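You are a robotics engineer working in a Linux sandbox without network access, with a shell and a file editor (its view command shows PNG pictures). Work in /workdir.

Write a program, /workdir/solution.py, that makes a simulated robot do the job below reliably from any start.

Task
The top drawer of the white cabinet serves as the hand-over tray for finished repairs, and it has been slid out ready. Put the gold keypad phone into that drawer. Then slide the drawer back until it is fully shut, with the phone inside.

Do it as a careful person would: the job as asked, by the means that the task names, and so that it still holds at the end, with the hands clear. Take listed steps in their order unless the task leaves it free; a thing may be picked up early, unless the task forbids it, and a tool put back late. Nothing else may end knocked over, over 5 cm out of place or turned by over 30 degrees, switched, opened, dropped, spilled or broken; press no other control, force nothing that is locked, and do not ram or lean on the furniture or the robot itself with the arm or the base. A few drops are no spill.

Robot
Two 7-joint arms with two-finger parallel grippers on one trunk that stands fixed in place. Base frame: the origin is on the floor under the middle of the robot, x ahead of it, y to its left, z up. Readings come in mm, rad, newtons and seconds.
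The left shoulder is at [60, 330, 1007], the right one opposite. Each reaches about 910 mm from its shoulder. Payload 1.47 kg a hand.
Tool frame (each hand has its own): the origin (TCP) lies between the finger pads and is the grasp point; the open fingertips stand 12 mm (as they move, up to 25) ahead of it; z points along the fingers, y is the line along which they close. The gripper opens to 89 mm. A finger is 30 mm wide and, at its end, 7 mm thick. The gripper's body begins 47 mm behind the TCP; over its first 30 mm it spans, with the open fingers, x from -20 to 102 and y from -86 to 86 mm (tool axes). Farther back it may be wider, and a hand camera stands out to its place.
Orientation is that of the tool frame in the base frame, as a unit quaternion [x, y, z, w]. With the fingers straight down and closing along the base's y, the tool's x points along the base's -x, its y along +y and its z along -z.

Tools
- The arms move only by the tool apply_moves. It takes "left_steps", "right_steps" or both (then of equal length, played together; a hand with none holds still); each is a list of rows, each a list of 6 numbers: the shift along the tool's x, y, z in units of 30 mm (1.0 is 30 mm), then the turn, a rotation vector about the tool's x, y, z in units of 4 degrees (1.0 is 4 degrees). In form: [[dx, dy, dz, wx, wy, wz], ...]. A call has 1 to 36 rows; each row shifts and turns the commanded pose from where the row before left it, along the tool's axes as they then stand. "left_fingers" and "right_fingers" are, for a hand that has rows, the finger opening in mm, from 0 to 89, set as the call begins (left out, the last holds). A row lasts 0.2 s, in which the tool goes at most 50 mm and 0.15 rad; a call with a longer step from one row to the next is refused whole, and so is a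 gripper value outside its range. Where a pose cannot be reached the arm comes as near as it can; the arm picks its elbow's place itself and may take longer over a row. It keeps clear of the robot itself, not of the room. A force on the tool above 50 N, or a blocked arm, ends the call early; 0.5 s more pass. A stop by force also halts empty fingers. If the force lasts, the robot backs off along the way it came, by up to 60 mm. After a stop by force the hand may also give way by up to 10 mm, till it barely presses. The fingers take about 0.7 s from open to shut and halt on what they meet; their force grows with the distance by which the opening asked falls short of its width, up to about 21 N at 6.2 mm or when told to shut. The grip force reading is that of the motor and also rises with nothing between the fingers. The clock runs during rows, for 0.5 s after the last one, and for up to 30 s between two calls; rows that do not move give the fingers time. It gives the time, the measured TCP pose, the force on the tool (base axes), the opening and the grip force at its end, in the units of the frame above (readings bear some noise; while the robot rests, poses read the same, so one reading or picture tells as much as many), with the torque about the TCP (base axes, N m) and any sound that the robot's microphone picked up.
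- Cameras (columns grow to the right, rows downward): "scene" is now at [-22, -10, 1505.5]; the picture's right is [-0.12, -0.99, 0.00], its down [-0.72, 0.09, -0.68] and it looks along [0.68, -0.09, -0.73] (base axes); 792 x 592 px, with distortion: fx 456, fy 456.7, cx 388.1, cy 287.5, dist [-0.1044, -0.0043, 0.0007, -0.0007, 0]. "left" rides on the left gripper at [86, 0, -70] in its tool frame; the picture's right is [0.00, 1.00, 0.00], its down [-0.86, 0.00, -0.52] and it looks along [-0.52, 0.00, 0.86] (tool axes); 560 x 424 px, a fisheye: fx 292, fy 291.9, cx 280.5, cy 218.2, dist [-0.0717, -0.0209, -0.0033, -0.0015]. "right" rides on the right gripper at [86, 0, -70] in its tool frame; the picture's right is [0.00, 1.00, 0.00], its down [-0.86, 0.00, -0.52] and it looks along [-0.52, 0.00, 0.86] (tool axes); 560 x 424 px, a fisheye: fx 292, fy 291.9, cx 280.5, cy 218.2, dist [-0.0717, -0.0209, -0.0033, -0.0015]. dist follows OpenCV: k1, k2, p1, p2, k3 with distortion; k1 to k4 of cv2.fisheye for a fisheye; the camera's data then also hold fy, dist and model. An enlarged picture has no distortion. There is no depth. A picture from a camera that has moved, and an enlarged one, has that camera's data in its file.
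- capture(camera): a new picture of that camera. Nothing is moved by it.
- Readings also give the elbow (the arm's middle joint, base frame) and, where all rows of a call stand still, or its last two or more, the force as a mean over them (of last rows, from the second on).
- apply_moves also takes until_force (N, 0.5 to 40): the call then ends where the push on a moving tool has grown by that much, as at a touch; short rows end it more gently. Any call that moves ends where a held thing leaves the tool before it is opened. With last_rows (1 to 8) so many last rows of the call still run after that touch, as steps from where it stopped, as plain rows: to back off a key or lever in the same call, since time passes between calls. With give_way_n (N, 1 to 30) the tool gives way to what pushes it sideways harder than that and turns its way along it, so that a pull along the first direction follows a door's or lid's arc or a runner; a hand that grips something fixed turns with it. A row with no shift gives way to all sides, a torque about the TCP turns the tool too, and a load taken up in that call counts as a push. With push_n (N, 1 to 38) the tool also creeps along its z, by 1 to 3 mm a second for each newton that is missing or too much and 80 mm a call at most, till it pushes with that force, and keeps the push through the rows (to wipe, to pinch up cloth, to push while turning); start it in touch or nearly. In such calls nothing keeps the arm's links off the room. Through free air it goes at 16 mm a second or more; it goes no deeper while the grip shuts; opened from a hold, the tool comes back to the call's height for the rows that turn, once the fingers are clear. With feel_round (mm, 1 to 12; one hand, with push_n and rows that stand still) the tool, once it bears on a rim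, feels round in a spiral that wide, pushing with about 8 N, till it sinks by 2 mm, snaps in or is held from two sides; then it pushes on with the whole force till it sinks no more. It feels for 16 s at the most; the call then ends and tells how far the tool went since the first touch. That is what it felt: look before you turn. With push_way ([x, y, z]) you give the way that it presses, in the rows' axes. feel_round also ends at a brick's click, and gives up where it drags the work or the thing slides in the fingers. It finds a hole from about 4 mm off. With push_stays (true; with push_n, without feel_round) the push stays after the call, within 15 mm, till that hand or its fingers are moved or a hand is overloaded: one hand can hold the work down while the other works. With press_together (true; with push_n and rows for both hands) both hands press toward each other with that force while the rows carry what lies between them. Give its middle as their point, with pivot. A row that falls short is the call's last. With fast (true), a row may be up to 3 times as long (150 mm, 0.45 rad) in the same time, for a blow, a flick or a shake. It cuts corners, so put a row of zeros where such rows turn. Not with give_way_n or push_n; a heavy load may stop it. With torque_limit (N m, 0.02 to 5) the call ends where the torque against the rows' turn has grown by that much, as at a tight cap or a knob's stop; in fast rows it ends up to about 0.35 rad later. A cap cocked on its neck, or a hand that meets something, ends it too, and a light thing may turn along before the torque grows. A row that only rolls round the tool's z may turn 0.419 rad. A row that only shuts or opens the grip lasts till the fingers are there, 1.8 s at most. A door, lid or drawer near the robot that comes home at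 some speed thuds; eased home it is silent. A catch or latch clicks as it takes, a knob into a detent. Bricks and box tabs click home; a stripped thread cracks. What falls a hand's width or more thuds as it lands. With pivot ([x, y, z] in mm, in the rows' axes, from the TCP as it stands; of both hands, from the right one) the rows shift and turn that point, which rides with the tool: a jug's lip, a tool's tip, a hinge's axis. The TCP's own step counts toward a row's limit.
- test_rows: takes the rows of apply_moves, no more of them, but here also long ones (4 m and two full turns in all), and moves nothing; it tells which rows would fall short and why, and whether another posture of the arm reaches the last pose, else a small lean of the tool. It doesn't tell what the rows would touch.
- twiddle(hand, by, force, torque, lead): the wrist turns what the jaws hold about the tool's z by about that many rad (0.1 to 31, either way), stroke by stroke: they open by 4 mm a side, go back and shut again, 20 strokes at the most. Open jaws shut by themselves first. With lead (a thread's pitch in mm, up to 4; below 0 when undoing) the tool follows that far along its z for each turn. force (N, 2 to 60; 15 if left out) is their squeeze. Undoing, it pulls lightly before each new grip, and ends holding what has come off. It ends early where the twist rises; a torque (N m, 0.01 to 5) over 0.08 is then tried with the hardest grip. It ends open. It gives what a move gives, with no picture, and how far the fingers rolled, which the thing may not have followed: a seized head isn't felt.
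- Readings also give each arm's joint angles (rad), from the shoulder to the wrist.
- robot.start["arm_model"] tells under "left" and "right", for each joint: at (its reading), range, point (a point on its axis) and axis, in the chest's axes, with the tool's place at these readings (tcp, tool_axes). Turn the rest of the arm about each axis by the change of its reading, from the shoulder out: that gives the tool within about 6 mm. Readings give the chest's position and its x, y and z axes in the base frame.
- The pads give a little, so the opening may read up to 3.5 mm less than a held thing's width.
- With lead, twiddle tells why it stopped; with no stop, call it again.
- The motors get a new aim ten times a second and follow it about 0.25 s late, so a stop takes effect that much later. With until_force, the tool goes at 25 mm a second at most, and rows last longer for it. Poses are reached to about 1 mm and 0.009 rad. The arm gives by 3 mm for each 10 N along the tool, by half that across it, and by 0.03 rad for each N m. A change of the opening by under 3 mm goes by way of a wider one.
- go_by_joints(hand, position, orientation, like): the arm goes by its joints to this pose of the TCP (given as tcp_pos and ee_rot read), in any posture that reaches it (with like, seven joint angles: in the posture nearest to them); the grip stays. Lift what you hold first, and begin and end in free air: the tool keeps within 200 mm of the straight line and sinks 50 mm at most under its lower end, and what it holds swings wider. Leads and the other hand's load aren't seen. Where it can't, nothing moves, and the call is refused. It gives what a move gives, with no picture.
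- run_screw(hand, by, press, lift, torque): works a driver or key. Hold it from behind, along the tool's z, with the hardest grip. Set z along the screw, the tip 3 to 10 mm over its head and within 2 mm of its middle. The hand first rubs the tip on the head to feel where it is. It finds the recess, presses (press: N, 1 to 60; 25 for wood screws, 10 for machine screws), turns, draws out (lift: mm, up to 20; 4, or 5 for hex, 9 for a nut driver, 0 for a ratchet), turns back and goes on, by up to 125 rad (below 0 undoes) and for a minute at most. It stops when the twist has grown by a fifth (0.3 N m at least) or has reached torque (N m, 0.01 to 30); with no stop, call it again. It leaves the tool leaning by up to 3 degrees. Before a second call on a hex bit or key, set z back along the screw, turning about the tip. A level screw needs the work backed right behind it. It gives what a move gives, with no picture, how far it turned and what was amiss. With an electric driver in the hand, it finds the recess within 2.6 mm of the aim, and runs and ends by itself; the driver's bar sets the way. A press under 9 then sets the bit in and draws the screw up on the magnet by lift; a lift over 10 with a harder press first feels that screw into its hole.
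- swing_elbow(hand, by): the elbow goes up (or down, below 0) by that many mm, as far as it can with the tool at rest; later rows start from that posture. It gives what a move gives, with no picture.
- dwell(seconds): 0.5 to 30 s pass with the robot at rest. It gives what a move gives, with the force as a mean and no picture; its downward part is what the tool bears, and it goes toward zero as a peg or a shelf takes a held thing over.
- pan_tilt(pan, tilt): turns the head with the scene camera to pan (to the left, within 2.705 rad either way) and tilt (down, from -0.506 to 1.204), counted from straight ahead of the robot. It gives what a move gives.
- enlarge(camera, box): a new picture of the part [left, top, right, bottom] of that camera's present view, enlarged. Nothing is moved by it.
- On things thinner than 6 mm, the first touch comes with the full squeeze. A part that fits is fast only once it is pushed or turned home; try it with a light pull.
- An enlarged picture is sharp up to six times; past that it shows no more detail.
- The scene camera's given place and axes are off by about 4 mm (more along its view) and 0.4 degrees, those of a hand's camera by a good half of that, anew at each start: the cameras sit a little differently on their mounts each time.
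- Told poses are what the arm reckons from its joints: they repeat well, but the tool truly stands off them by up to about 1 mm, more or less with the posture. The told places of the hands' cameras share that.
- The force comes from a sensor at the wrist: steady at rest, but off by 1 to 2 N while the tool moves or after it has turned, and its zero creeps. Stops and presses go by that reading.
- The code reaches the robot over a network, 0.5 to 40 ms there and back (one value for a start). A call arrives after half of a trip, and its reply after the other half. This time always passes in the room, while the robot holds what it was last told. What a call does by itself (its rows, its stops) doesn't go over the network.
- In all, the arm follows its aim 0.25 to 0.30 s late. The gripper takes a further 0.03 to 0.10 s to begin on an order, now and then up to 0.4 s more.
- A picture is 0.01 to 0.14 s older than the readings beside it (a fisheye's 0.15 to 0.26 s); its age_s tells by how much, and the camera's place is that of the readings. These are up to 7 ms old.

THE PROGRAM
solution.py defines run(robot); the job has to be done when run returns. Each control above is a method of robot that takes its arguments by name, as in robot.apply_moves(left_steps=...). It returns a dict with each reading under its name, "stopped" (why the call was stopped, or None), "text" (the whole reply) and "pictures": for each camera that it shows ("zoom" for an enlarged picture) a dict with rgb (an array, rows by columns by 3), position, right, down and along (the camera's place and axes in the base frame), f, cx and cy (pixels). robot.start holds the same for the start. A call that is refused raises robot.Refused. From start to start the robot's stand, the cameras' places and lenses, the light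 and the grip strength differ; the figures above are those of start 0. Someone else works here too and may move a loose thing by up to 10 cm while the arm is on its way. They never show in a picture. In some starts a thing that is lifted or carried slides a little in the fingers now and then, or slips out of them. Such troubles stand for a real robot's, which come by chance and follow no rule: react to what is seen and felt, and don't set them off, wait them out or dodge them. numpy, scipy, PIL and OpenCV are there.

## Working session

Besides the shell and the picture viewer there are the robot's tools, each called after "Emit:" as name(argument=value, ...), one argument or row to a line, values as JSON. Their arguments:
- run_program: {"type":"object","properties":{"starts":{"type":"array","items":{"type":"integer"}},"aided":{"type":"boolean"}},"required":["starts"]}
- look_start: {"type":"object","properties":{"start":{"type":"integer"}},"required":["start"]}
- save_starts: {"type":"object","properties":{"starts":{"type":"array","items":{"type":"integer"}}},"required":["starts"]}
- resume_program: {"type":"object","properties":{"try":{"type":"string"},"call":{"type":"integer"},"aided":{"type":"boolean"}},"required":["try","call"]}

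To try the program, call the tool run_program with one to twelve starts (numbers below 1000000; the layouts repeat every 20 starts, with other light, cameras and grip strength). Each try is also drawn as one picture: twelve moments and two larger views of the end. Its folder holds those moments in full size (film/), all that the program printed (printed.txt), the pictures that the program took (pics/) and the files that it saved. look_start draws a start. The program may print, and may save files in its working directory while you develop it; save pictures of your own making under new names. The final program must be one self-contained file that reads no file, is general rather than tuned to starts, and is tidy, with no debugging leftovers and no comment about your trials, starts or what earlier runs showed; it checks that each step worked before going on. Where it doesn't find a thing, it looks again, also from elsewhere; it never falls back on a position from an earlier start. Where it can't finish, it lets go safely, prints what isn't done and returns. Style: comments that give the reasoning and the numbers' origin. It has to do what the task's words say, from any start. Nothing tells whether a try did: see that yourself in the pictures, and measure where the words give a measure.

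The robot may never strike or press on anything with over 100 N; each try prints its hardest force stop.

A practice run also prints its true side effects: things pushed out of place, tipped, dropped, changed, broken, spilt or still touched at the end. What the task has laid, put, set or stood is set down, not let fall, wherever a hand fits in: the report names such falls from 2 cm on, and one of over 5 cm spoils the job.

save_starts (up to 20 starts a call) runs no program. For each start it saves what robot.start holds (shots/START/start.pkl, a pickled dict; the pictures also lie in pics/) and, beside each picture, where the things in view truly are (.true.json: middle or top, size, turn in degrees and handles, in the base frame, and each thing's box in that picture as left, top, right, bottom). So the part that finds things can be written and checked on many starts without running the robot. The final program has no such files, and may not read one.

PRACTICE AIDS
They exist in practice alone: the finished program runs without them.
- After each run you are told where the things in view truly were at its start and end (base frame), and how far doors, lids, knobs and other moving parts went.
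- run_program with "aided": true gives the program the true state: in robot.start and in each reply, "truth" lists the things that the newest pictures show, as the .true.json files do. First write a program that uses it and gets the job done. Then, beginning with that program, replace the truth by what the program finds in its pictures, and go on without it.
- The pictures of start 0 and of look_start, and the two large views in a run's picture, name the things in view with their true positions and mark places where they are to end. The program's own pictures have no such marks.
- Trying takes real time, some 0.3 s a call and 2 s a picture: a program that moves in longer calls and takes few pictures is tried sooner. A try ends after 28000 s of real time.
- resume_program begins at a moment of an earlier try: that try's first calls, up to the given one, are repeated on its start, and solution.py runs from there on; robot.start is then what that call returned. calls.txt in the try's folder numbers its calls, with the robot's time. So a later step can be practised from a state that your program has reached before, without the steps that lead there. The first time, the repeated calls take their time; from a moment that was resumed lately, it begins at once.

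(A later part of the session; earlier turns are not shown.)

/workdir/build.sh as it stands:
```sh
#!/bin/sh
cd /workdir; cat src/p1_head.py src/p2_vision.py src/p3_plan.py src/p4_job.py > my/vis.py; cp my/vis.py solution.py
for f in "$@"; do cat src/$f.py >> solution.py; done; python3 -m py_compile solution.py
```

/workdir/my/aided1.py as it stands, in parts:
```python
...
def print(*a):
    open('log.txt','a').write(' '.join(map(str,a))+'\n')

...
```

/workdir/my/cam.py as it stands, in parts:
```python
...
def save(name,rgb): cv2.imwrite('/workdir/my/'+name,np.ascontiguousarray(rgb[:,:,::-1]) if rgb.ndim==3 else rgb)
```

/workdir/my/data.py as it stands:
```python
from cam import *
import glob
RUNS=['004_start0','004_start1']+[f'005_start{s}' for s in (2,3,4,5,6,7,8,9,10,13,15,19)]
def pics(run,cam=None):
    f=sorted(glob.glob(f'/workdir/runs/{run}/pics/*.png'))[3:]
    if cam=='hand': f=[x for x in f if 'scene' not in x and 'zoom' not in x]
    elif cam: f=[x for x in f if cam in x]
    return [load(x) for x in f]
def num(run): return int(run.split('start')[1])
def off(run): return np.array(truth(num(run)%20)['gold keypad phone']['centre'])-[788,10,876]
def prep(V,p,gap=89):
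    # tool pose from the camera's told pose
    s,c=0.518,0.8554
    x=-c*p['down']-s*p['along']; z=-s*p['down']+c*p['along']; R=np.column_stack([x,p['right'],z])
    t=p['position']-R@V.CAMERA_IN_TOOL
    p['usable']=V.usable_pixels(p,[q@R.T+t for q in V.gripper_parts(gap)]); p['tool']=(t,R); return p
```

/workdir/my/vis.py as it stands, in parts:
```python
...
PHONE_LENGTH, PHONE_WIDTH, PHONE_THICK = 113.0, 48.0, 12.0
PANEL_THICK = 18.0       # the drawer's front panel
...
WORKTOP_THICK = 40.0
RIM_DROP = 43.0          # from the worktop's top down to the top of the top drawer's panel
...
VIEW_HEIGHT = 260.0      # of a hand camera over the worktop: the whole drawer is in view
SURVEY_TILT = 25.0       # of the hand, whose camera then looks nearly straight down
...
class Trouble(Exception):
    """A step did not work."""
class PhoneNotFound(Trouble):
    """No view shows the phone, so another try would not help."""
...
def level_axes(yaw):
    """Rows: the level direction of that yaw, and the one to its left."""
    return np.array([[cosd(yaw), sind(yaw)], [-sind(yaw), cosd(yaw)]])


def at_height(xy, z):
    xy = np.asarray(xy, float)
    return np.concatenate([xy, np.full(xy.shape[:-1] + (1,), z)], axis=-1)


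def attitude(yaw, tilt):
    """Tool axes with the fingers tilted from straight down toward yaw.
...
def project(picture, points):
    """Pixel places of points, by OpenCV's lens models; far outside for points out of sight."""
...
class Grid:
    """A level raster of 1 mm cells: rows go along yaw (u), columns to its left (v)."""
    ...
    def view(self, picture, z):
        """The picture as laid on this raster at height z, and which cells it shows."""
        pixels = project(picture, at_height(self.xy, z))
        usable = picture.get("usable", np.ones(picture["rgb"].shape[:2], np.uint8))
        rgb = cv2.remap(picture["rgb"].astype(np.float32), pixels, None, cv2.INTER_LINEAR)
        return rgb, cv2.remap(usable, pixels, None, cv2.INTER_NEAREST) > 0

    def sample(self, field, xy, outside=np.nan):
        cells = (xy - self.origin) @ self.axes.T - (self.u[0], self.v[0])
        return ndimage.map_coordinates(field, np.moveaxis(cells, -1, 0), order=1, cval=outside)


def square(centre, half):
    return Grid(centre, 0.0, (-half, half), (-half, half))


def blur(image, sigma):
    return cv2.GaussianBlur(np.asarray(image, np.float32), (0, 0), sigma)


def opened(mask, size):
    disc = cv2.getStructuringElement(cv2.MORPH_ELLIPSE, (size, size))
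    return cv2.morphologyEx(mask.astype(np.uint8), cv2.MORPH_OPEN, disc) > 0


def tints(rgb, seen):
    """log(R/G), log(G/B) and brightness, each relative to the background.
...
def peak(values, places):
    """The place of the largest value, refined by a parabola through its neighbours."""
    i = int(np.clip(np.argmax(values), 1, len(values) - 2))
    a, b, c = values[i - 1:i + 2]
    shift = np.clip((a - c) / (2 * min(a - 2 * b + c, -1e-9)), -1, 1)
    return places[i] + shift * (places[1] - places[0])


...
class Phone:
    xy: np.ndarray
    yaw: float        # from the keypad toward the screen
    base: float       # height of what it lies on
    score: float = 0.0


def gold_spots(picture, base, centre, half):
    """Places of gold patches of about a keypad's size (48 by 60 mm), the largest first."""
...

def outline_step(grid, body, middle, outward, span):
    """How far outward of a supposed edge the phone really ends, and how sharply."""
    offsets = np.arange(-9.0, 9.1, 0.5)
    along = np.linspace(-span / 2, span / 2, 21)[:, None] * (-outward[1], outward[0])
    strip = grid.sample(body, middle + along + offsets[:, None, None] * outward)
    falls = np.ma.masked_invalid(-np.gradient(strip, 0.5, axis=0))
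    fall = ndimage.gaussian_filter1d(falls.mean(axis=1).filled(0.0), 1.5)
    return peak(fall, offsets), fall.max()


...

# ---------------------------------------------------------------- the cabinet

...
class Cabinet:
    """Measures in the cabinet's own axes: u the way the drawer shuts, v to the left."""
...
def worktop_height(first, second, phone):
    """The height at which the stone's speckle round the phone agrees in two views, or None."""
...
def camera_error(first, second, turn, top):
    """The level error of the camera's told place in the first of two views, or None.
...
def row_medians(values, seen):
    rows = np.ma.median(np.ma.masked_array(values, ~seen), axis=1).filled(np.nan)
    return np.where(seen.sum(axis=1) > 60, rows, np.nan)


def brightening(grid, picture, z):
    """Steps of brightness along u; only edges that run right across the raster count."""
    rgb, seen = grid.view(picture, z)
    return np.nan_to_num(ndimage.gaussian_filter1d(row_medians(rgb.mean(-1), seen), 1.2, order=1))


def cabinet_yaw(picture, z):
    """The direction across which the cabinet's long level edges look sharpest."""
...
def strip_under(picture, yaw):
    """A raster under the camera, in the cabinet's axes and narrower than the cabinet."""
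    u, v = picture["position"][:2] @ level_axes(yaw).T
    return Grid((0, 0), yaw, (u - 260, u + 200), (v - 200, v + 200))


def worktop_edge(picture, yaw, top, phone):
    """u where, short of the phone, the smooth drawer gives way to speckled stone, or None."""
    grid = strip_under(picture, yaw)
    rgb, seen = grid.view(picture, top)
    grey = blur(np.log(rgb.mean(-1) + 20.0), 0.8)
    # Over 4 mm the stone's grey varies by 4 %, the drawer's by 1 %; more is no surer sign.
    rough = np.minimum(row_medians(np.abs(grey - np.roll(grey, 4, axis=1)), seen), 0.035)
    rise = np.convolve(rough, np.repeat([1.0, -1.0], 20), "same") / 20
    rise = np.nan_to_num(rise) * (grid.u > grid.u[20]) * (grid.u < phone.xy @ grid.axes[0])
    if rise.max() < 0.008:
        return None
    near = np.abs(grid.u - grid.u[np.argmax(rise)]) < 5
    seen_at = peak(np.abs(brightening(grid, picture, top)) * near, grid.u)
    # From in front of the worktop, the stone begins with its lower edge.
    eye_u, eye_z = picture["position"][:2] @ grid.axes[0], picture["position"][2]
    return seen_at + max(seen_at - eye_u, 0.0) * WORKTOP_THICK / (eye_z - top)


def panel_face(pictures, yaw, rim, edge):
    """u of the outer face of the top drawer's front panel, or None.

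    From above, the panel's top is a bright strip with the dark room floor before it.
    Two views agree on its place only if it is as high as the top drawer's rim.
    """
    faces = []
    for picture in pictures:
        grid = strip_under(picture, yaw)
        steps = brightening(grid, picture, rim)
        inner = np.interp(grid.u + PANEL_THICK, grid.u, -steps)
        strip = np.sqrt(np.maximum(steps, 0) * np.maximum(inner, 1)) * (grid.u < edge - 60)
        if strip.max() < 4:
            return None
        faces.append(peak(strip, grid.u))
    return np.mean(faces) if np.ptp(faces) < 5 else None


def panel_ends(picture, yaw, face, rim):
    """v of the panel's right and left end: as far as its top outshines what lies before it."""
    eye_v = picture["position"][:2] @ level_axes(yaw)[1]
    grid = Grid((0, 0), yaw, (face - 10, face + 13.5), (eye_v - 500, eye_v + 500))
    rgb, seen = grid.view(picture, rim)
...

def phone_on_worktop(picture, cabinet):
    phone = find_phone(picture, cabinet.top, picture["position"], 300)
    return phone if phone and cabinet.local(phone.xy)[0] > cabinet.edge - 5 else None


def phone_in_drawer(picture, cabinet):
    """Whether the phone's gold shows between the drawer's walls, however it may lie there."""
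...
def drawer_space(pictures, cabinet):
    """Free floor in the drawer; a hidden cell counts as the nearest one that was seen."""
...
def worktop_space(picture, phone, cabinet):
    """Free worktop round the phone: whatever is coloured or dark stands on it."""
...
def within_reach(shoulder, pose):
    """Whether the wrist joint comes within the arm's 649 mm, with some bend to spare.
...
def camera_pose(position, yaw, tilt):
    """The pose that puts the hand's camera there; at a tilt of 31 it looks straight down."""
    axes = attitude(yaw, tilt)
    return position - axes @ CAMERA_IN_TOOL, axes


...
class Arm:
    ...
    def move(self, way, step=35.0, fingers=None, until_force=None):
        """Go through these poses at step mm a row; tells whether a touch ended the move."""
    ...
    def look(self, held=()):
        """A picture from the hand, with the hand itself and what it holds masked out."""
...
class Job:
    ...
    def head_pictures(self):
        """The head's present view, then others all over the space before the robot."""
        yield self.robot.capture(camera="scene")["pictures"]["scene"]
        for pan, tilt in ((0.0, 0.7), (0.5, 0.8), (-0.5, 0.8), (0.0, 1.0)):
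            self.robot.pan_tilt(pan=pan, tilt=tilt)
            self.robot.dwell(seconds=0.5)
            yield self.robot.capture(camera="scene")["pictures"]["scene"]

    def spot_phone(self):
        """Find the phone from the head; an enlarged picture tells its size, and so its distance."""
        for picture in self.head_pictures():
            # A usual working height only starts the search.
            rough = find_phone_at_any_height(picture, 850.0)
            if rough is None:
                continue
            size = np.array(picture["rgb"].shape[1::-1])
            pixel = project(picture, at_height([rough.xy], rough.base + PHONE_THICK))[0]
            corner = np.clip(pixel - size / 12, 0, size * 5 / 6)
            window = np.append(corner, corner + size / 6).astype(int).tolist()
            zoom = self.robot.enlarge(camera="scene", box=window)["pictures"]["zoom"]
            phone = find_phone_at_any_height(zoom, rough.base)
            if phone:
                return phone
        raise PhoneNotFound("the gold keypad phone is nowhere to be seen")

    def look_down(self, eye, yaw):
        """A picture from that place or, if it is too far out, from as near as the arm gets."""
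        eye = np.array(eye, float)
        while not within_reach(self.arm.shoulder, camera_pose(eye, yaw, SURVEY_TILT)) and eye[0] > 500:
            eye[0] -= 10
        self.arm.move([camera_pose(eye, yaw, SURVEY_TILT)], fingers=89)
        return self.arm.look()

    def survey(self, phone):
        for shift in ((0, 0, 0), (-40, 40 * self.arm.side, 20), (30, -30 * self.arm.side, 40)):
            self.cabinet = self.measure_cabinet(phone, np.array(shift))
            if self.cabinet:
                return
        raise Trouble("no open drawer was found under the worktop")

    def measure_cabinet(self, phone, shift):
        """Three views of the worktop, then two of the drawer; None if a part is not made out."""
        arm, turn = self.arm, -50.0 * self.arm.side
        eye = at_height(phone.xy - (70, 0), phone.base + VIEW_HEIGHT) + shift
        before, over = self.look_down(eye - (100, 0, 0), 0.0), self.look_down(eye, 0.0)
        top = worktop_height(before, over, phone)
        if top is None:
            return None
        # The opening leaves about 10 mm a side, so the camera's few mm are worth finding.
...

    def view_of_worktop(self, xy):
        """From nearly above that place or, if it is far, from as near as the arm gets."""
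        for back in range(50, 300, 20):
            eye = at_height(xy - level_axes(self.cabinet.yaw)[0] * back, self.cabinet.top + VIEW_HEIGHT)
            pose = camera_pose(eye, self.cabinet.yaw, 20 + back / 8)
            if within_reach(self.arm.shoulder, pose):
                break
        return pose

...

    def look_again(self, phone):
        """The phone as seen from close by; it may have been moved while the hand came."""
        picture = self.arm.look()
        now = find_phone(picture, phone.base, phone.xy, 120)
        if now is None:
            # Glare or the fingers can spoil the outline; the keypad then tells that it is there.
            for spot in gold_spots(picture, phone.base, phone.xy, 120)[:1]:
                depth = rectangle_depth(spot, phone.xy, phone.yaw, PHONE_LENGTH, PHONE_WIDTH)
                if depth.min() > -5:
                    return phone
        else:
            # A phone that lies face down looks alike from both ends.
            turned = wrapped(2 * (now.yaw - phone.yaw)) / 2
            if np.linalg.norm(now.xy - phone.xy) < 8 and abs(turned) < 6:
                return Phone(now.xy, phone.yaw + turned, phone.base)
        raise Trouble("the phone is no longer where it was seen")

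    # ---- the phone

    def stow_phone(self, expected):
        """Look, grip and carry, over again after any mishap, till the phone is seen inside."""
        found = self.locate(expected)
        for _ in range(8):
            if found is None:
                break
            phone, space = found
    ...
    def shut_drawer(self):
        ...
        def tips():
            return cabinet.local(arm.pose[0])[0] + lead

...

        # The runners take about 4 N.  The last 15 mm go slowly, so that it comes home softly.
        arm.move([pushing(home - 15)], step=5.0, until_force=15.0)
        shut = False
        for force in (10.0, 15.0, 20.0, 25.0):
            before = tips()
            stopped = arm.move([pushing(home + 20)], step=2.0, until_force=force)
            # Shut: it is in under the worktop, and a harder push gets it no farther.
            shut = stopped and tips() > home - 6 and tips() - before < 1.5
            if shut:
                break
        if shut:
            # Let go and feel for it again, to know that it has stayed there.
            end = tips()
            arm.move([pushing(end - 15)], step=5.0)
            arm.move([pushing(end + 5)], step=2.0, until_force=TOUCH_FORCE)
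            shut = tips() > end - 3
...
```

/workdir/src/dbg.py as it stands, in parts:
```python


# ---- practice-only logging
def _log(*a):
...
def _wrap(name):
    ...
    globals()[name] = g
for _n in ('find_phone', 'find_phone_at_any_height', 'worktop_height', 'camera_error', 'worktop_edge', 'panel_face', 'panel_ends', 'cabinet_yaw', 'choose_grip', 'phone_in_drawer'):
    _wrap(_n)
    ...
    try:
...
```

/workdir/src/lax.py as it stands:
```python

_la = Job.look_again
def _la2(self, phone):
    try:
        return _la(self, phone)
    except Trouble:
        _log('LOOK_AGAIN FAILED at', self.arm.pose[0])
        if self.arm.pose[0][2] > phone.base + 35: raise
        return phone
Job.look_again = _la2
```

```bash
cd /workdir/my && cat > tab.py <<'E'
import sys,re,glob
from data import *
np.set_printoptions(precision=1,suppress=True,linewidth=200)
F=lambda s:[float(x) for x in re.findall(r'-?\d+\.?\d*(?:e-?\d+)?',s)]
for d in sorted(glob.glob(f'/workdir/runs/{sys.argv[1]}*')):
    run=d.split('/')[-1]; o=off(run); L=open(d+'/log.txt').read().split('\n'); out=[run[4:]]; yaw=0
    for l in L:
        k,_,r=l.partition(' '); v=F(r)
        if k in('mv','passage','choose_grip',''): 
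            if "'fingers': 0}" in l: break
            continue
        if 'None' in r or k=='LOOK_AGAIN': out.append(k[:12]+'!'); continue
        A=np.array([[np.cos(np.radians(yaw)),np.sin(np.radians(yaw))],[-np.sin(np.radians(yaw)),np.cos(np.radians(yaw))]])
        if k=='find_phone_at_any_height': out.append(f'h{v[3]-870:.0f}')
        if k=='worktop_height': out.append(f'top{v[0]-870:.1f}')
        if k=='camera_error': out.append(f'ce{v}')
        if k=='cabinet_yaw': yaw=v[0]; out.append(f'y{yaw:.1f}')
        if k=='worktop_edge': out.append(f'e{v[0]-A[0]@([650,10]+o[:2]):.1f}')
        if k=='panel_face': out.append(f'f{v[0]-A[0]@([480,10]+o[:2]):.1f}')
        if k=='panel_ends': out.append(f'w{v[1]-v[0]:.0f}')
        if k=='find_phone': out.append(f'P({v[0]-788-o[0]:.1f},{v[1]-10-o[1]:.1f},{(v[2]+180)%360-180:.0f})')
    print(' '.join(out))
E
python3 tab.py 008; tail -7 ../runs/008_start29/log.txt | sed 's/ el \[[^]]*\]//' | cut -c1-230
```

```text
start20 h-81 h-39 top-2.2 ce[0.0, 0.4] y-0.3 e-0.4 f-1.6 w599 P(0.9,-0.4,-0) P(0.9,-0.6,-0) P(-0.8,0.2,-2) P(-1.1,0.3,-2)
start21 h-23 h-7 top1.3 ce[0.6, -2.3] y-0.4 e-1.6 f-2.2 w596 P(-0.6,-0.1,-0) P(0.3,0.7,-1) P(-2.8,1.2,-2) P(-3.0,1.6,-3)
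start22 h-29 h-7 top4.6 ce[-0.5, -2.1] y0.1 e0.4 f-1.3 w656 P(0.1,-0.3,-0) P(0.5,0.3,-1) P(0.6,0.4,-1) find_phone!
start23 h-34 h-48 top0.0 ce[2.3, 0.4] y-0.4 e-1.4 f-2.6 w600 P(-0.4,0.2,-0) P(-1.7,0.6,0) P(-2.4,1.6,-1) P(-3.0,2.0,-2)
start24 h-30 h-7 top-5.7 ce[1.7, -0.6] y-1.0 e-4.4 f-5.3 w602 P(-3.0,-2.0,-1) P(-0.8,0.0,-2) P(-3.7,0.4,-3) P(-3.9,0.7,-3)
start25 h-20 h-43 top2.5 ce[0.5, 0.2] y-0.8 e-0.2 f-0.5 w601 P(1.4,0.9,-1) P(1.1,0.5,-1) P(0.6,0.2,-1) find_phone! LOOK_AGAIN!
start26 h-37 h-7 top-1.4 ce[0.9, 0.3] y-0.2 e-1.3 f-2.0 w597 P(-1.1,0.9,-0) P(1.1,1.4,-1) P(-1.3,3.0,-4) P(-2.6,1.8,-3)
start27 h-10 h3 top-4.8 ce[1.1, -0.2] y-0.1 e-1.1 f-2.0 w597 P(-0.7,-0.5,0) P(2.0,0.1,-1) P(0.0,-0.8,-0) P(-1.2,-0.1,-2)
start28 h-99 h-49 top-3.2 ce[-1.6, 1.4] y8.0 e3.6 panel_face! top-2.6 ce[-0.1, 0.3] y-0.4 e-0.8 f-1.7 w598 P(0.6,-1.0,-0) P(0.1,-0.6,-0) P(0.1,-1.2,-0) find_phone!
start29 h-12 h-44 top1.9 ce[1.7, -1.0] y-0.9 e12.1 f-2.1 w597 P(0.1,0.2,-0) P(0.7,0.9,-1) P(-1.9,1.5,-3) P(-2.9,1.6,-3)
mv l 89.3 [649.6  37.7 799.4] -> [650.0, 38.2, 799.2] {'step': 5.0, 'until_force': 15.0}  gap 0.0 F [-0.8, 0.4, 0.6] click 
mv l 90.6 [684.6  37.1 799.4] -> [650.0, 38.1, 799.3] {'step': 2.0, 'until_force': 10.0} stopped in row 4 (left hand): the force on the tool changed by as much as w gap 0.0 F [-0.5, -0.3, 0.4]  
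mv l 92.2 [684.6  37.1 799.4] -> [650.0, 38.1, 799.4] {'step': 2.0, 'until_force': 15.0} stopped in row 5 (left hand): the force on the tool changed by as much as w gap 0.0 F [-1.4, 0.0, 0.5]  
mv l 94.0 [684.6  37.1 799.4] -> [650.0, 37.9, 799.2] {'step': 2.0, 'until_force': 20.0} stopped in row 7 (left hand): the force on the tool changed by as much as w gap 0.0 F [-1.0, 0.2, 0.7]  
mv l 96.1 [684.6  37.1 799.4] -> [650.2, 37.7, 799.2] {'step': 2.0, 'until_force': 25.0} stopped in row 7 (left hand): the force on the tool changed by as much as w gap 0.0 F [-3.6, 0.7, 1.8]  
mv l 97.6 [530.2  39.4 799.4] -> [531.1, 41.1, 800.0] {'step': 25.0}  gap 0.0 F [0.2, 0.1, 0.3]  
mv l 99.8 [531.1  41.1 985.4] -> [530.6, 40.9, 985.6] {'step': 25.0}  gap 0.0 F [-0.1, 0.3, 0.4]  
```

```bash
cd /workdir/my && cat > t4.py <<'E'
from data import *
import vis as V
np.set_printoptions(precision=1,suppress=True)
rows=[]
def tile(p,c):
    g=V.Grid(c,0,(-75,75),(-50,50)); rgb,seen=g.view(p,882)
    G=V.square(c,135); R,S=G.view(p,882); red,yellow,light=[a[60:210,85:185] for a in V.tints(V.blur(R,.7),S)]
    body = np.maximum(np.clip((red + yellow - 0.12) / 0.22, 0, 1), np.clip((0.36 - light) / 0.12, 0, 1))
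    f=lambda a:np.repeat(a[...,None],3,2)
    return np.vstack([np.clip(i*(0.5+0.5*seen[...,None]),0,255)[::-1,::-1] for i in (rgb,f((red+yellow)*300+60),f(body*255))]).astype(np.uint8)
T=[]
for run,k in [('008_start22',8),('008_start25',8),('008_start26',7),('008_start24',8),('007_start13',8),('008_start29',5)]:
    T.append(tile(prep(V,pics(run,'hand')[k],68),np.array([788,10])+off(run)[:2]))
for run in ('008_start23','008_start24'):
    T.append(tile(pics(run,'zoom')[0],np.array([788,10])+off(run)[:2]))
a=cv2.resize(np.hstack(T),None,fx=1.7,fy=1.7)
b=np.hstack([pics('008_start29','hand')[1]['rgb'],pics('008_start28','hand')[0]['rgb']])
save('a.png',np.vstack([a,cv2.resize(b,(a.shape[1],int(424*a.shape[1]/1120)))]))
E
python3 t4.py
```

```text
(no output)
```

View /workdir/my/a.png

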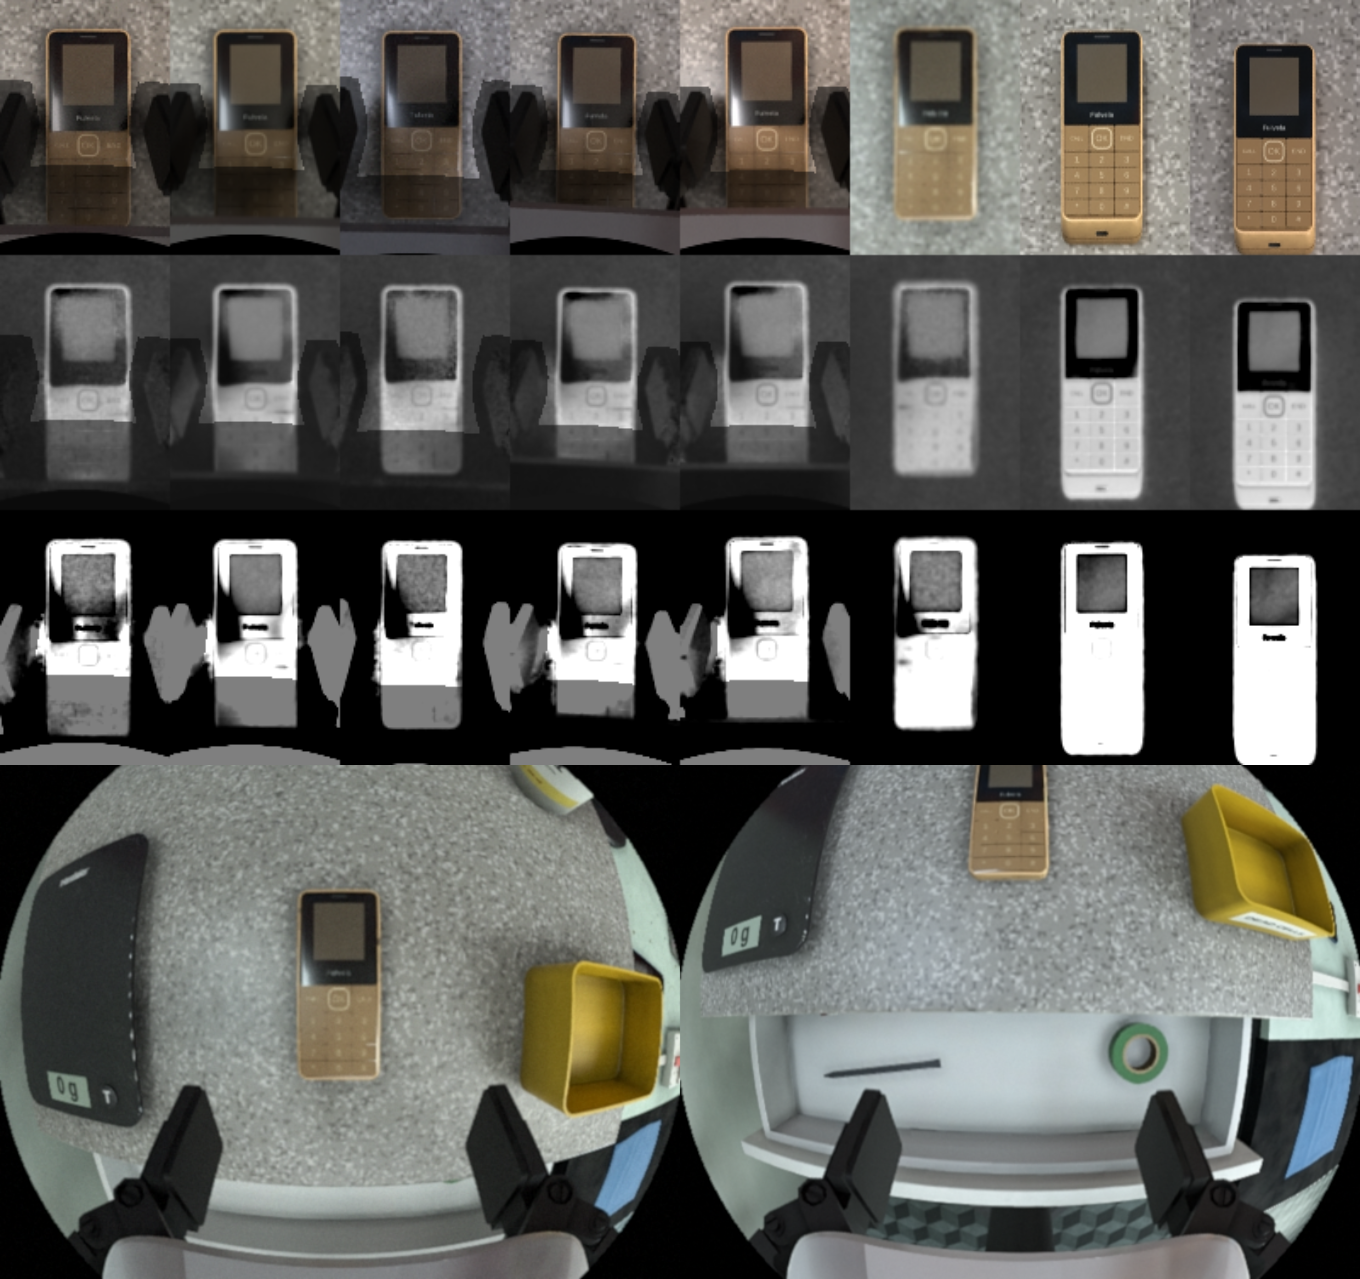

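```bash
cd /workdir && python3 - <<'E'
p='src/p2_vision.py'; s=open(p).read()
a=s.index('def outline_step'); b=s.index('# ---------------------------------------------------------------- the cabinet')
s=s[:a]+'''class Outline:
    """Fits the phone's gold rim, which runs all round it, near one place in a picture.

    Only colour counts: the fingers' shadows and the screen's glare hardly change it.
    """

    def __init__(self, picture, base, centre):
        self.grid, self.eye, self.base = square(centre, 135), picture["position"], base
        rgb, seen = self.grid.view(picture, base + PHONE_THICK)
        red, yellow, _ = tints(blur(rgb, 0.7), seen)
        self.warmth = np.where(seen, np.clip(red + yellow, 0, 0.6) * (yellow < 0.7), np.nan)

    def side_in_sight(self, middle, outward):
        """Seen at a slant, a side that faces the camera adds this much to the outline."""
        return max((self.eye[:2] - middle) @ outward, 0) * PHONE_THICK / (self.eye[2] - self.base)

    def edge(self, middle, outward, span):
        """How far outward of a supposed edge the gold ends, and how clearly; nan if hidden."""
        offsets = np.arange(-12.0, 12.1, 0.5)
        middle = middle + self.side_in_sight(middle, outward) * outward
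        along = np.linspace(-span / 2, span / 2, 21)[:, None] * (-outward[1], outward[0])
        strip = self.grid.sample(self.warmth, middle + along + offsets[:, None, None] * outward)
        fall = np.ma.masked_invalid(strip[:-6] - strip[6:]).mean(axis=1)
        if np.ma.getmaskarray(fall)[np.abs(offsets[3:-3]) < 3].any():
            return 0.0, np.nan
        # Over these 3 mm the warmth falls by 0.4 beside the keypad, by 0.15 at a blurred rim.
        return peak(fall.filled(0.0), offsets[3:-3]), np.clip((fall.max() - 0.04) / 0.08, 0, 1)

    def fit(self, centre, yaw, scale=1.0):
        """The phone that lies within about 10 mm of this guess, or None."""
        for _ in range(4):
            u, v = level_axes(yaw)
            length, width = scale * PHONE_LENGTH, scale * PHONE_WIDTH
            edges, ties = [], []
            # Each of six stretches of the rim ties shift, scale and turn together.
            for s in (1, -1):
                edges.append(self.edge(centre + s * u * length / 2, s * u, 0.6 * width))
                ties.append((s, 0, PHONE_LENGTH / 2, 0))
                for e in (length / 4, -length / 4):
                    edges.append(self.edge(centre + s * v * width / 2 + e * u, s * v, 0.35 * length))
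                    ties.append((0, s, PHONE_WIDTH / 2, s * e))
            moves, clearness = np.array(edges).T
            weights = np.nan_to_num(clearness)
            if weights.sum() < 3.5 or weights[::3].max() < 0.5:
                return None
            change = np.linalg.lstsq(ties * weights[:, None], moves * weights, rcond=None)[0]
            centre = centre + change[0] * u + change[1] * v
            scale, yaw = scale + change[2], yaw + np.degrees(change[3])
        misfit = np.abs(ties @ change - moves)
        score = np.nanmean(clearness * np.exp(-(misfit / 4) ** 2))
        return Phone(centre, yaw, self.base, scale, score) if score > 0.75 else None

    def fit_round(self, spot):
        """The phone of which this gold patch is the keypad or the whole back, or None."""
        middle, sides, angle = cv2.minAreaRect(spot.astype(np.float32))
        phones = []
        # One of the patch's sides is an end of the phone, or its middle, where the screen begins.
        for quarter in range(4):
            yaw, scale = angle + 90 * quarter, sides[1 - quarter % 2] / PHONE_WIDTH
            u = level_axes(yaw)[0]
            near, far = (middle + s * u * sides[quarter % 2] / 2 for s in (-1, 1))
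            from_end = near + u * (self.side_in_sight(near, -u) + scale * PHONE_LENGTH / 2)
            phones += [self.fit(centre, yaw, scale) for centre in (from_end, far)]
        return best_of(phones)


def best_of(phones):
    return max(filter(None, phones), key=lambda phone: phone.score, default=None)


def outlines(picture, base, centre, half):
    """Whatever has the phone's outline, of any size, within half of centre."""
    return filter(None, (Outline(picture, base, spot.mean(axis=0)).fit_round(spot)
                         for spot in gold_spots(picture, base, centre, half)[:5]))


def find_phone(picture, base, centre, half):
    """The phone, lying on a surface of known height, or None."""
    return best_of(phone for phone in outlines(picture, base, centre, half)
                   if abs(phone.scale - 1) < 0.1)


def find_phone_at_any_height(picture, centre, guess):
    """The phone, with the height of what it lies on told by how large it looks, or None."""
    phone = best_of(phone for phone in outlines(picture, guess, centre, 150)
                    if 0.7 < phone.scale < 1.4)
    if phone is None:
        return None
    eye = picture["position"]
    top = eye + (at_height(phone.xy, guess + PHONE_THICK) - eye) / phone.scale
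    return Phone(top[:2], phone.yaw, top[2] - PHONE_THICK)


'''+s[b:]
s=s.replace('''    score: float = 0.0
''','''    scale: float = 1.0    # how large it looks there, against its true size
    score: float = 1.0    # the share of its rim that was made out
''').replace("    yaw: float        # from the keypad toward the screen\n    base: float       # height","    yaw: float            # of its long sides\n    base: float           # height")

a=s.index('def worktop_edge'); b=s.index('def phone_on_worktop')
s=s[:a]+'''def worktop_edge(picture, yaw, top, phone):
    """u where, short of the phone, the smooth drawer gives way to speckled stone, or None."""
    grid = strip_under(picture, yaw)
    rgb, seen = grid.view(picture, top)
    grey = blur(np.log(rgb.mean(-1) + 20.0), 0.8)
    # Over 4 mm the stone's grey varies by 4 %, the drawer's by 1 %; more is no surer sign.
    rough = np.minimum(row_medians(np.abs(grey - np.roll(grey, 4, axis=1)), seen), 0.035)
    rise = np.convolve(rough, np.repeat([1.0, 0.0, -1.0], (15, 1, 15)), "same") / 15
    rise = np.nan_to_num(rise) * (grid.u > grid.u[15]) * (grid.u < phone.xy @ grid.axes[0])
    if rise.max() < 0.008:
        return None
    seen_at = peak(rise, grid.u)
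    # From in front of the worktop, the stone begins with its lower edge.
    eye_u, eye_z = picture["position"][:2] @ grid.axes[0], picture["position"][2]
    return seen_at + max(seen_at - eye_u, 0.0) * WORKTOP_THICK / (eye_z - top)


def panel_face(picture, yaw, rim, edge):
    """u of the outer face of the drawer's front panel, or None.

    From above, the panel's top is a bright strip with the dark room floor before it.
    """
    grid = strip_under(picture, yaw)
    steps = brightening(grid, picture, rim)
    inner = np.interp(grid.u + PANEL_THICK, grid.u, -steps)
    strip = np.sqrt(np.maximum(steps, 0) * np.maximum(inner, 1)) * (grid.u < edge - 60)
    return peak(strip, grid.u) if strip.max() > 3 else None


def panel_ends(picture, yaw, face, rim):
    """v of the panel's right and left end: as far as its top outshines what lies before it."""
    eye_v = picture["position"][:2] @ level_axes(yaw)[1]
    grid = Grid((0, 0), yaw, (face - 20, face + 13.5), (eye_v - 500, eye_v + 500))
    rgb, seen = grid.view(picture, rim)
    grey = blur(rgb.mean(-1), 1.0)
    before, strip = grey[:16].min(axis=0), grey[-8:].mean(axis=0)
    middle = len(strip) // 2
    bright = (strip > 1.15 * before) & (strip > 0.6 * strip[middle]) & seen[-1]
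    runs, _ = ndimage.label(ndimage.binary_closing(bright, np.ones(15)))
    run = grid.v[runs == runs[middle]]
    return (run[0], run[-1]) if runs[middle] and len(run) > 300 else None


def measure_cabinet(pictures, top, phone):
    """The cabinet, from over the worktop's edge, the drawer and its panel; or None."""
    rim = top - RIM_DROP
    yaw = cabinet_yaw(pictures[2], rim)
    edge = worktop_edge(pictures[0], yaw, top, phone)
    faces = [edge and panel_face(picture, yaw, rim, edge) for picture in pictures[1:]]
    # Two views agree on the panel's place only if it is as high as the top drawer's.
    if None in faces or np.ptp(faces) > 5:
        return None
    ends = [panel_ends(picture, yaw, face, rim) for picture, face in zip(pictures[1:], faces)]
    ends = np.array([pair for pair in ends if pair])
    if not len(ends):
        return None
    # Something bright farther down may seem to lengthen the panel, but not in both views.
    return Cabinet(yaw, top, edge, faces[1], ends[:, 0].max(), ends[:, 1].min())


'''+s[b:]
open(p,'w').write(s)

p='src/p4_job.py'; s=open(p).read()
a=s.index('    def spot_phone'); b=s.index('    def view_of_worktop')
s=s[:a]+'''    def spot_phone(self):
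        """Enlarge the head's view of each gold patch in reach, the nearest first."""
        # A usual working height only starts the search; the phone's size tells the true one.
        guess = 850.0
        for picture in self.head_pictures():
            size = np.array(picture["rgb"].shape[1::-1])
            places = [spot.mean(axis=0) for spot in gold_spots(picture, guess, (600, 0), 600)]
            for xy in sorted(places, key=np.linalg.norm)[:6]:
                pixel = project(picture, at_height([xy], guess + PHONE_THICK))[0]
                corner = np.clip(pixel - size / 12, 0, size * 5 / 6)
                window = np.append(corner, corner + size / 6).astype(int).tolist()
                zoom = self.robot.enlarge(camera="scene", box=window)["pictures"]["zoom"]
                phone = find_phone_at_any_height(zoom, xy, guess)
                if phone:
                    return phone
        raise PhoneNotFound("the gold keypad phone is nowhere to be seen")

    def look_down(self, eye, yaw=0.0):
        """A picture from that place or, if it is too far out, from as near as the arm gets."""
        eye = np.array(eye, float)
        while not within_reach(self.arm.shoulder, camera_pose(eye, yaw, SURVEY_TILT)) and eye[0] > 500:
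            eye[0] -= 10
        self.arm.move([camera_pose(eye, yaw, SURVEY_TILT)], fingers=89)
        return self.arm.look()

    def survey(self, phone):
        """Three views of the worktop, then three of the drawer; from elsewhere if need be."""
        arm, turn = self.arm, -50.0 * self.arm.side
        for shift in ((0, 0, 0), (-20, 40 * arm.side, 20), (20, -30 * arm.side, 40)):
            eye = at_height(phone.xy - (70, 0), phone.base + VIEW_HEIGHT) + shift
            before, over = self.look_down(eye - (100, 0, 0)), self.look_down(eye)
            top = worktop_height(before, over, phone)
            edge = top and worktop_edge(before, 0.0, top, phone)
            if edge is None:
                continue
            # The opening leaves about 10 mm a side, so the camera's few mm are worth finding.
            error = camera_error(over, self.look_down(over["position"], turn), turn, top)
            if error is not None:
                arm.camera_error += at_height(error, 0.0) @ attitude(0, SURVEY_TILT)
            pictures = [self.look_down(np.add((edge - back, phone.xy[1], top + VIEW_HEIGHT), shift))
                        for back in (-10, 120, 190)]
            self.cabinet = measure_cabinet(pictures, top, phone)
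            if self.cabinet:
                self.floor_space = drawer_space(pictures, self.cabinet)
                return
        raise Trouble("no open drawer was found under the worktop")

'''+s[b:]
a=s.index('    def look_again'); b=s.index('    # ---- the phone')
s=s[:a]+'''    def look_again(self, phone):
        """The phone as seen from close by; it may have been moved while the hand came."""
        now = Outline(self.arm.look(), phone.base, phone.xy).fit(phone.xy, phone.yaw)
        if now is None or np.linalg.norm(now.xy - phone.xy) > 8 or abs(now.yaw - phone.yaw) > 6:
            raise Trouble("the phone is no longer where it was seen")
        return now

'''+s[b:]
s=s.replace("tips() > home - 6","tips() > home - 8")
open(p,'w').write(s)
p='src/dbg.py'; s=open(p).read()
s=s.replace("'worktop_edge', 'panel_face', 'panel_ends', 'cabinet_yaw'","'measure_cabinet'")
s+='''
_la = Job.look_again
def _la2(self, phone):
    try:
        r = _la(self, phone); _log('find_phone', r); return r
    except Trouble:
        _log('LOOK_AGAIN None'); raise
Job.look_again = _la2
'''
open(p,'w').write(s)
E
./build.sh dbg; cd my; cat > t5.py <<'E'
from data import *
import vis as V, time
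np.set_printoptions(precision=1,suppress=True)
for run in [f'008_start{s}' for s in range(20,30)]+[f'007_start{s}' for s in (0,9,13)]:
    o=off(run); c=np.array([788,10])+o[:2]; H=pics(run,'hand')
    if run=='008_start28': H=H[5:]
    sc=pics(run,'scene')[0]; sp=sorted([s.mean(0) for s in V.gold_spots(sc,850,(600,0),600)],key=np.linalg.norm)
    i=int(np.argmin([np.linalg.norm(s-c) for s in sp]))
    z=V.find_phone_at_any_height(pics(run,'zoom')[0],sp[i],850.)
    out=[run[4:],f'{i}/{len(sp)}',z and f'h{z.base-870:.0f}']
    f=lambda p:p and f'({p.xy[0]-c[0]:.0f},{p.xy[1]-c[1]:.0f},{(p.yaw+90)%180-90:.1f},s{p.scale:.2f},{p.score:.2f})'
    for k in (2,5): out.append(f(V.find_phone(prep(V,H[k]),870,c,300)))
    for k in (6,7,8): out.append(f(V.Outline(prep(V,H[k],68),870,c).fit(c+(2,2),2.)))
    ph=V.Phone(c,0,870)
    e=[V.worktop_edge(prep(V,H[k]),0,870,ph) for k in (0,3,5)]
    out.append('e'+','.join('-' if x is None else f'{x-650-o[0]:.0f}' for x in e))
    fa=V.panel_face(prep(V,H[4]),0,827,650+o[0]); en=V.panel_ends(H[4],0,fa,827)
    out.append(f'y{V.cabinet_yaw(H[4],827):.1f} f{fa-480-o[0]:.1f} w{en[1]-en[0]:.0f}')
    print(*out)
E
python3 t5.py
```

```text
start20 0/1 h-36 (0,0,0.1,s1.00,0.99) (1,0,0.4,s1.00,0.98) (-0,-0,0.6,s1.01,1.00) (1,-0,0.4,s1.00,1.00) (1,-0,-0.4,s0.99,1.00) e-1,3,1 y-0.1 f-1.7 w594
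start21 0/1 h-41 (-2,-2,-0.3,s1.01,0.99) (1,-2,-0.4,s1.01,0.99) (1,-2,-1.3,s0.99,0.94) (-1,-2,0.5,s1.01,1.00) (-1,-2,-0.7,s1.02,1.00) e2,2,-0 y-0.0 f-1.5 w599
start22 0/1 h-44 (3,-2,-0.8,s1.02,0.98) (1,-2,-0.7,s1.02,0.96) (-1,-2,-1.5,s1.01,0.94) (-0,-1,-1.3,s1.01,0.96) (-2,-3,0.7,s1.06,1.00) e1,1,-3 y-0.0 f-1.3 w653
start23 0/1 h-41 (2,-0,0.2,s1.01,1.00) (2,1,0.4,s1.01,0.95) (-0,1,0.6,s1.03,1.00) (1,1,0.5,s1.02,1.00) (1,2,-0.6,s1.03,1.00) e0,4,0 y0.0 f0.1 w600
start24 0/1 h-5 (-4,-4,-0.6,s0.99,0.99) (-2,-2,-0.7,s0.99,0.99) (-1,-1,-0.0,s1.00,1.00) (-0,-1,-0.3,s0.98,1.00) (-0,-1,-0.8,s0.98,1.00) e-3,-3,-0 y-0.8 f-4.0 w590
start25 0/1 h-39 (1,0,0.1,s1.02,0.99) (1,1,-1.3,s1.01,0.94) (1,1,-1.6,s1.00,0.94) (1,1,-1.6,s1.00,0.96) (-1,-1,0.4,s1.04,1.00) e-1,5,-0 y-0.1 f0.3 w605
start26 0/1 h-43 (0,1,-0.2,s1.00,1.00) (1,2,-0.0,s1.00,0.99) (2,2,-1.5,s0.97,0.94) (0,1,0.2,s1.00,1.00) (0,1,-0.1,s1.00,1.00) e2,1,-10 y-0.1 f-1.5 w593
start27 0/1 h-29 (-1,-1,0.0,s0.99,1.00) (1,-0,0.0,s0.99,0.99) (4,-0,-1.4,s0.96,0.95) (2,-1,0.4,s0.97,1.00) (2,-1,0.3,s0.97,1.00) e2,-1,1 y-0.1 f-1.4 w588
start28 0/1 h-53 (-1,2,-0.4,s1.00,0.99) (-1,1,0.1,s0.99,0.98) (-2,1,0.4,s1.00,1.00) (-1,0,0.6,s0.99,1.00) (-1,0,-0.1,s0.98,1.00) e1,-2,-0 y0.1 f-3.2 w593
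start29 0/1 h-30 (0,-2,0.4,s1.02,0.99) (2,-0,-1.4,s1.01,0.96) (2,-0,-1.4,s0.99,0.94) (-0,-1,0.3,s1.02,1.00) (0,-1,-0.1,s1.03,1.00) e-0,10,0 y-0.0 f-0.9 w601
start0 0/1 h-38 (2,3,-1.3,s1.00,0.98) (-1,5,-1.7,s1.00,0.95) (0,4,-1.7,s0.98,0.95) (0,4,-1.7,s0.98,0.96) (-1,3,-0.7,s1.01,1.00) e-2,1,-2 y-0.3 f-3.0 w599
start9 0/1 h-47 (2,1,-0.4,s1.04,1.00) (1,2,0.2,s1.03,0.97) (-3,2,-0.3,s1.05,1.00) (-2,2,-0.1,s1.05,1.00) (-2,2,-0.2,s1.06,1.00) e-0,3,-2 y-0.5 f-0.9 w642
start13 0/1 h-41 (2,2,0.8,s1.00,0.99) (2,-1,0.5,s1.00,1.00) (3,-1,-1.0,s0.99,0.95) (1,-2,0.8,s1.02,1.00) (1,-2,0.5,s1.02,1.00) e4,3,2 y0.2 f0.6 w599
```

```bash
cd /workdir && python3 - <<'E'
p='src/p2_vision.py'; s=open(p).read()
s=s.replace('''        self.warmth = np.where(seen, np.clip(red + yellow, 0, 0.6) * (yellow < 0.7), np.nan)
''','''        # The blurred border of a bright yellow thing would pass for a rim.
        seen &= ~ndimage.binary_dilation(opened(yellow > 0.75, 3), iterations=4)
        self.warmth = np.where(seen, np.clip(red + yellow, 0, 0.6), np.nan)
''')
s=s.replace('''        return peak(fall.filled(0.0), offsets[3:-3]), np.clip((fall.max() - 0.04) / 0.08, 0, 1)
''','''        # The brownish screen has such an edge too, 8 mm farther in, so the outermost counts.
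        fall = fall.filled(0.0)
        steps, count = ndimage.label(fall >= 0.3 * fall.max())
        return peak(fall * (steps == count), offsets[3:-3]), np.clip((fall.max() - 0.04) / 0.08, 0, 1)
''')
open(p,'w').write(s)
E
./build.sh dbg; cd my; python3 t5.py | sed 's/ e[-0-9].*//'
cat > t6.py <<'E'
from data import *
import vis as V, time
T=[];U=[]
for run in [f'008_start{s}' for s in (20,21,22,23,24,25,26,27,29)]+[f'007_start{s}' for s in (0,9,13)]:
    o=off(run); c=np.array([788,10])+o[:2]; H=[prep(V,p) for p in pics(run,'hand')]
    cab=V.Cabinet(0,870,650+o[0],480+o[0],-257+o[1],337+o[1])
    sp=V.drawer_space([H[0],H[3],H[4]],cab); rgb=sp.grid.view(H[3],733)[0]; rgb[sp.distance<0]=rgb[sp.distance<0]*.5+(128,0,128); T.append(rgb[::-1,::-1][:165,:490])
    ph=V.phone_on_worktop(H[5],cab); sp=V.worktop_space(H[5],ph,cab); rgb=sp.grid.view(H[5],870)[0]; rgb[sp.distance<0]=rgb[sp.distance<0]*.5+(128,0,128); U.append(cv2.resize(rgb[::-1,::-1].copy(),(245,245)))
    print(run,[V.phone_in_drawer(p,cab)*1 for p in H[:6]+H[-1:]],[bool(V.phone_on_worktop(p,cab))*1 for p in H[:6]+H[-1:]])
g=lambda L,n:np.vstack([np.hstack(L[i:i+n]) for i in range(0,len(L),n)])
save('a.png',cv2.resize(np.clip(np.vstack([g(T,3),g(U,6)]),0,255).astype(np.uint8),None,fx=.85,fy=.85,interpolation=cv2.INTER_AREA))
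E
python3 t6.py
```

```text
start20 0/1 h4 (0,0,0.1,s1.00,0.99) (1,0,0.4,s1.00,0.98) (-0,-0,0.6,s1.01,1.00) (1,-0,0.4,s1.00,1.00) (1,-0,-0.4,s0.99,1.00)
start21 0/1 h-0 (-2,-2,-0.3,s1.01,0.99) (1,-2,-0.4,s1.01,0.99) (1,-2,-1.3,s0.99,0.94) (-1,-2,0.5,s1.01,1.00) (-1,-2,-0.7,s1.02,1.00)
start22 0/1 h-1 (3,-2,-0.8,s1.02,0.98) (1,-2,-0.7,s1.02,0.96) (-1,-2,-1.5,s1.01,0.94) (-0,-1,-1.3,s1.01,0.96) (-2,-3,0.7,s1.06,1.00)
start23 0/1 h-1 (2,-0,0.2,s1.01,1.00) (2,1,0.4,s1.01,0.95) (-0,1,0.6,s1.03,1.00) (1,1,0.5,s1.02,1.00) (1,2,-0.6,s1.03,1.00)
start24 0/1 h-5 (-4,-4,-0.6,s0.99,0.99) (-2,-2,-0.7,s0.99,0.99) (-1,-1,-0.0,s1.00,1.00) (-0,-1,-0.3,s0.98,1.00) (-0,-1,-0.8,s0.98,1.00)
start25 0/1 h1 (1,0,0.1,s1.02,0.99) (1,1,-1.3,s1.01,0.94) (1,1,-1.6,s1.00,0.94) (1,1,-1.6,s1.00,0.96) (-1,-1,0.4,s1.04,1.00)
start26 0/1 h-0 (0,1,-0.2,s1.00,1.00) (1,2,-0.0,s1.00,0.99) (2,2,-1.5,s0.97,0.94) (0,1,0.2,s1.00,1.00) (0,1,-0.1,s1.00,1.00)
start27 0/1 h10 (-1,-1,0.0,s0.99,1.00) (1,-0,0.0,s0.99,0.99) (4,-0,-1.4,s0.96,0.95) (2,-1,0.4,s0.97,1.00) (2,-1,0.3,s0.97,1.00)
start28 0/1 h-12 (-1,2,-0.4,s1.00,0.99) (-1,1,0.1,s0.99,0.98) (-2,1,0.4,s1.00,1.00) (-1,0,0.6,s0.99,1.00) (-1,0,-0.1,s0.98,1.00)
start29 0/1 h10 (0,-2,0.4,s1.02,0.99) (2,-0,-1.4,s1.01,0.96) (2,-0,-1.4,s0.99,0.94) (-0,-1,0.3,s1.02,1.00) (0,-1,-0.1,s1.03,1.00)
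start0 0/1 h3 (2,3,-1.3,s1.00,0.98) (-1,5,-1.7,s1.00,0.95) (0,4,-1.7,s0.98,0.95) (0,4,-1.7,s0.98,0.96) (-1,3,-0.7,s1.01,1.00)
start9 0/1 h-6 (2,1,-0.4,s1.04,1.00) (1,2,0.2,s1.03,0.97) (-3,2,-0.3,s1.05,1.00) (-2,2,-0.1,s1.05,1.00) (-2,2,-0.2,s1.06,1.00)
start13 0/1 h1 (2,2,0.8,s1.00,0.99) (2,-1,0.5,s1.00,1.00) (3,-1,-1.0,s0.99,0.95) (1,-2,0.8,s1.02,1.00) (1,-2,0.5,s1.02,1.00)
008_start20 [0, 0, 0, 0, 0, 0, 1] [1, 1, 1, 0, 0, 1, 0]
008_start21 [0, 0, 0, 0, 0, 0, 1] [1, 1, 1, 0, 0, 1, 0]
008_start22 [0, 0, 0, 0, 0, 0, 1] [1, 1, 1, 0, 0, 1, 0]
008_start23 [0, 0, 0, 0, 0, 0, 1] [1, 1, 1, 0, 0, 1, 0]
008_start24 [0, 0, 0, 0, 0, 0, 1] [1, 1, 1, 0, 0, 1, 0]
008_start25 [0, 0, 0, 0, 0, 0, 1] [1, 1, 1, 0, 0, 1, 0]
008_start26 [0, 0, 0, 0, 0, 0, 1] [1, 1, 1, 0, 0, 1, 0]
008_start27 [0, 0, 0, 0, 0, 0, 1] [1, 1, 1, 0, 0, 1, 0]
008_start29 [0, 0, 0, 0, 0, 0, 1] [1, 1, 1, 0, 0, 1, 0]
007_start0 [0, 0, 0, 0, 0, 0, 1] [1, 1, 1, 0, 0, 1, 0]
007_start9 [0, 0, 0, 0, 0, 0, 1] [1, 1, 1, 0, 0, 1, 0]
007_start13 [0, 0, 0, 0, 0, 0, 0] [1, 1, 1, 0, 0, 1, 1]
```

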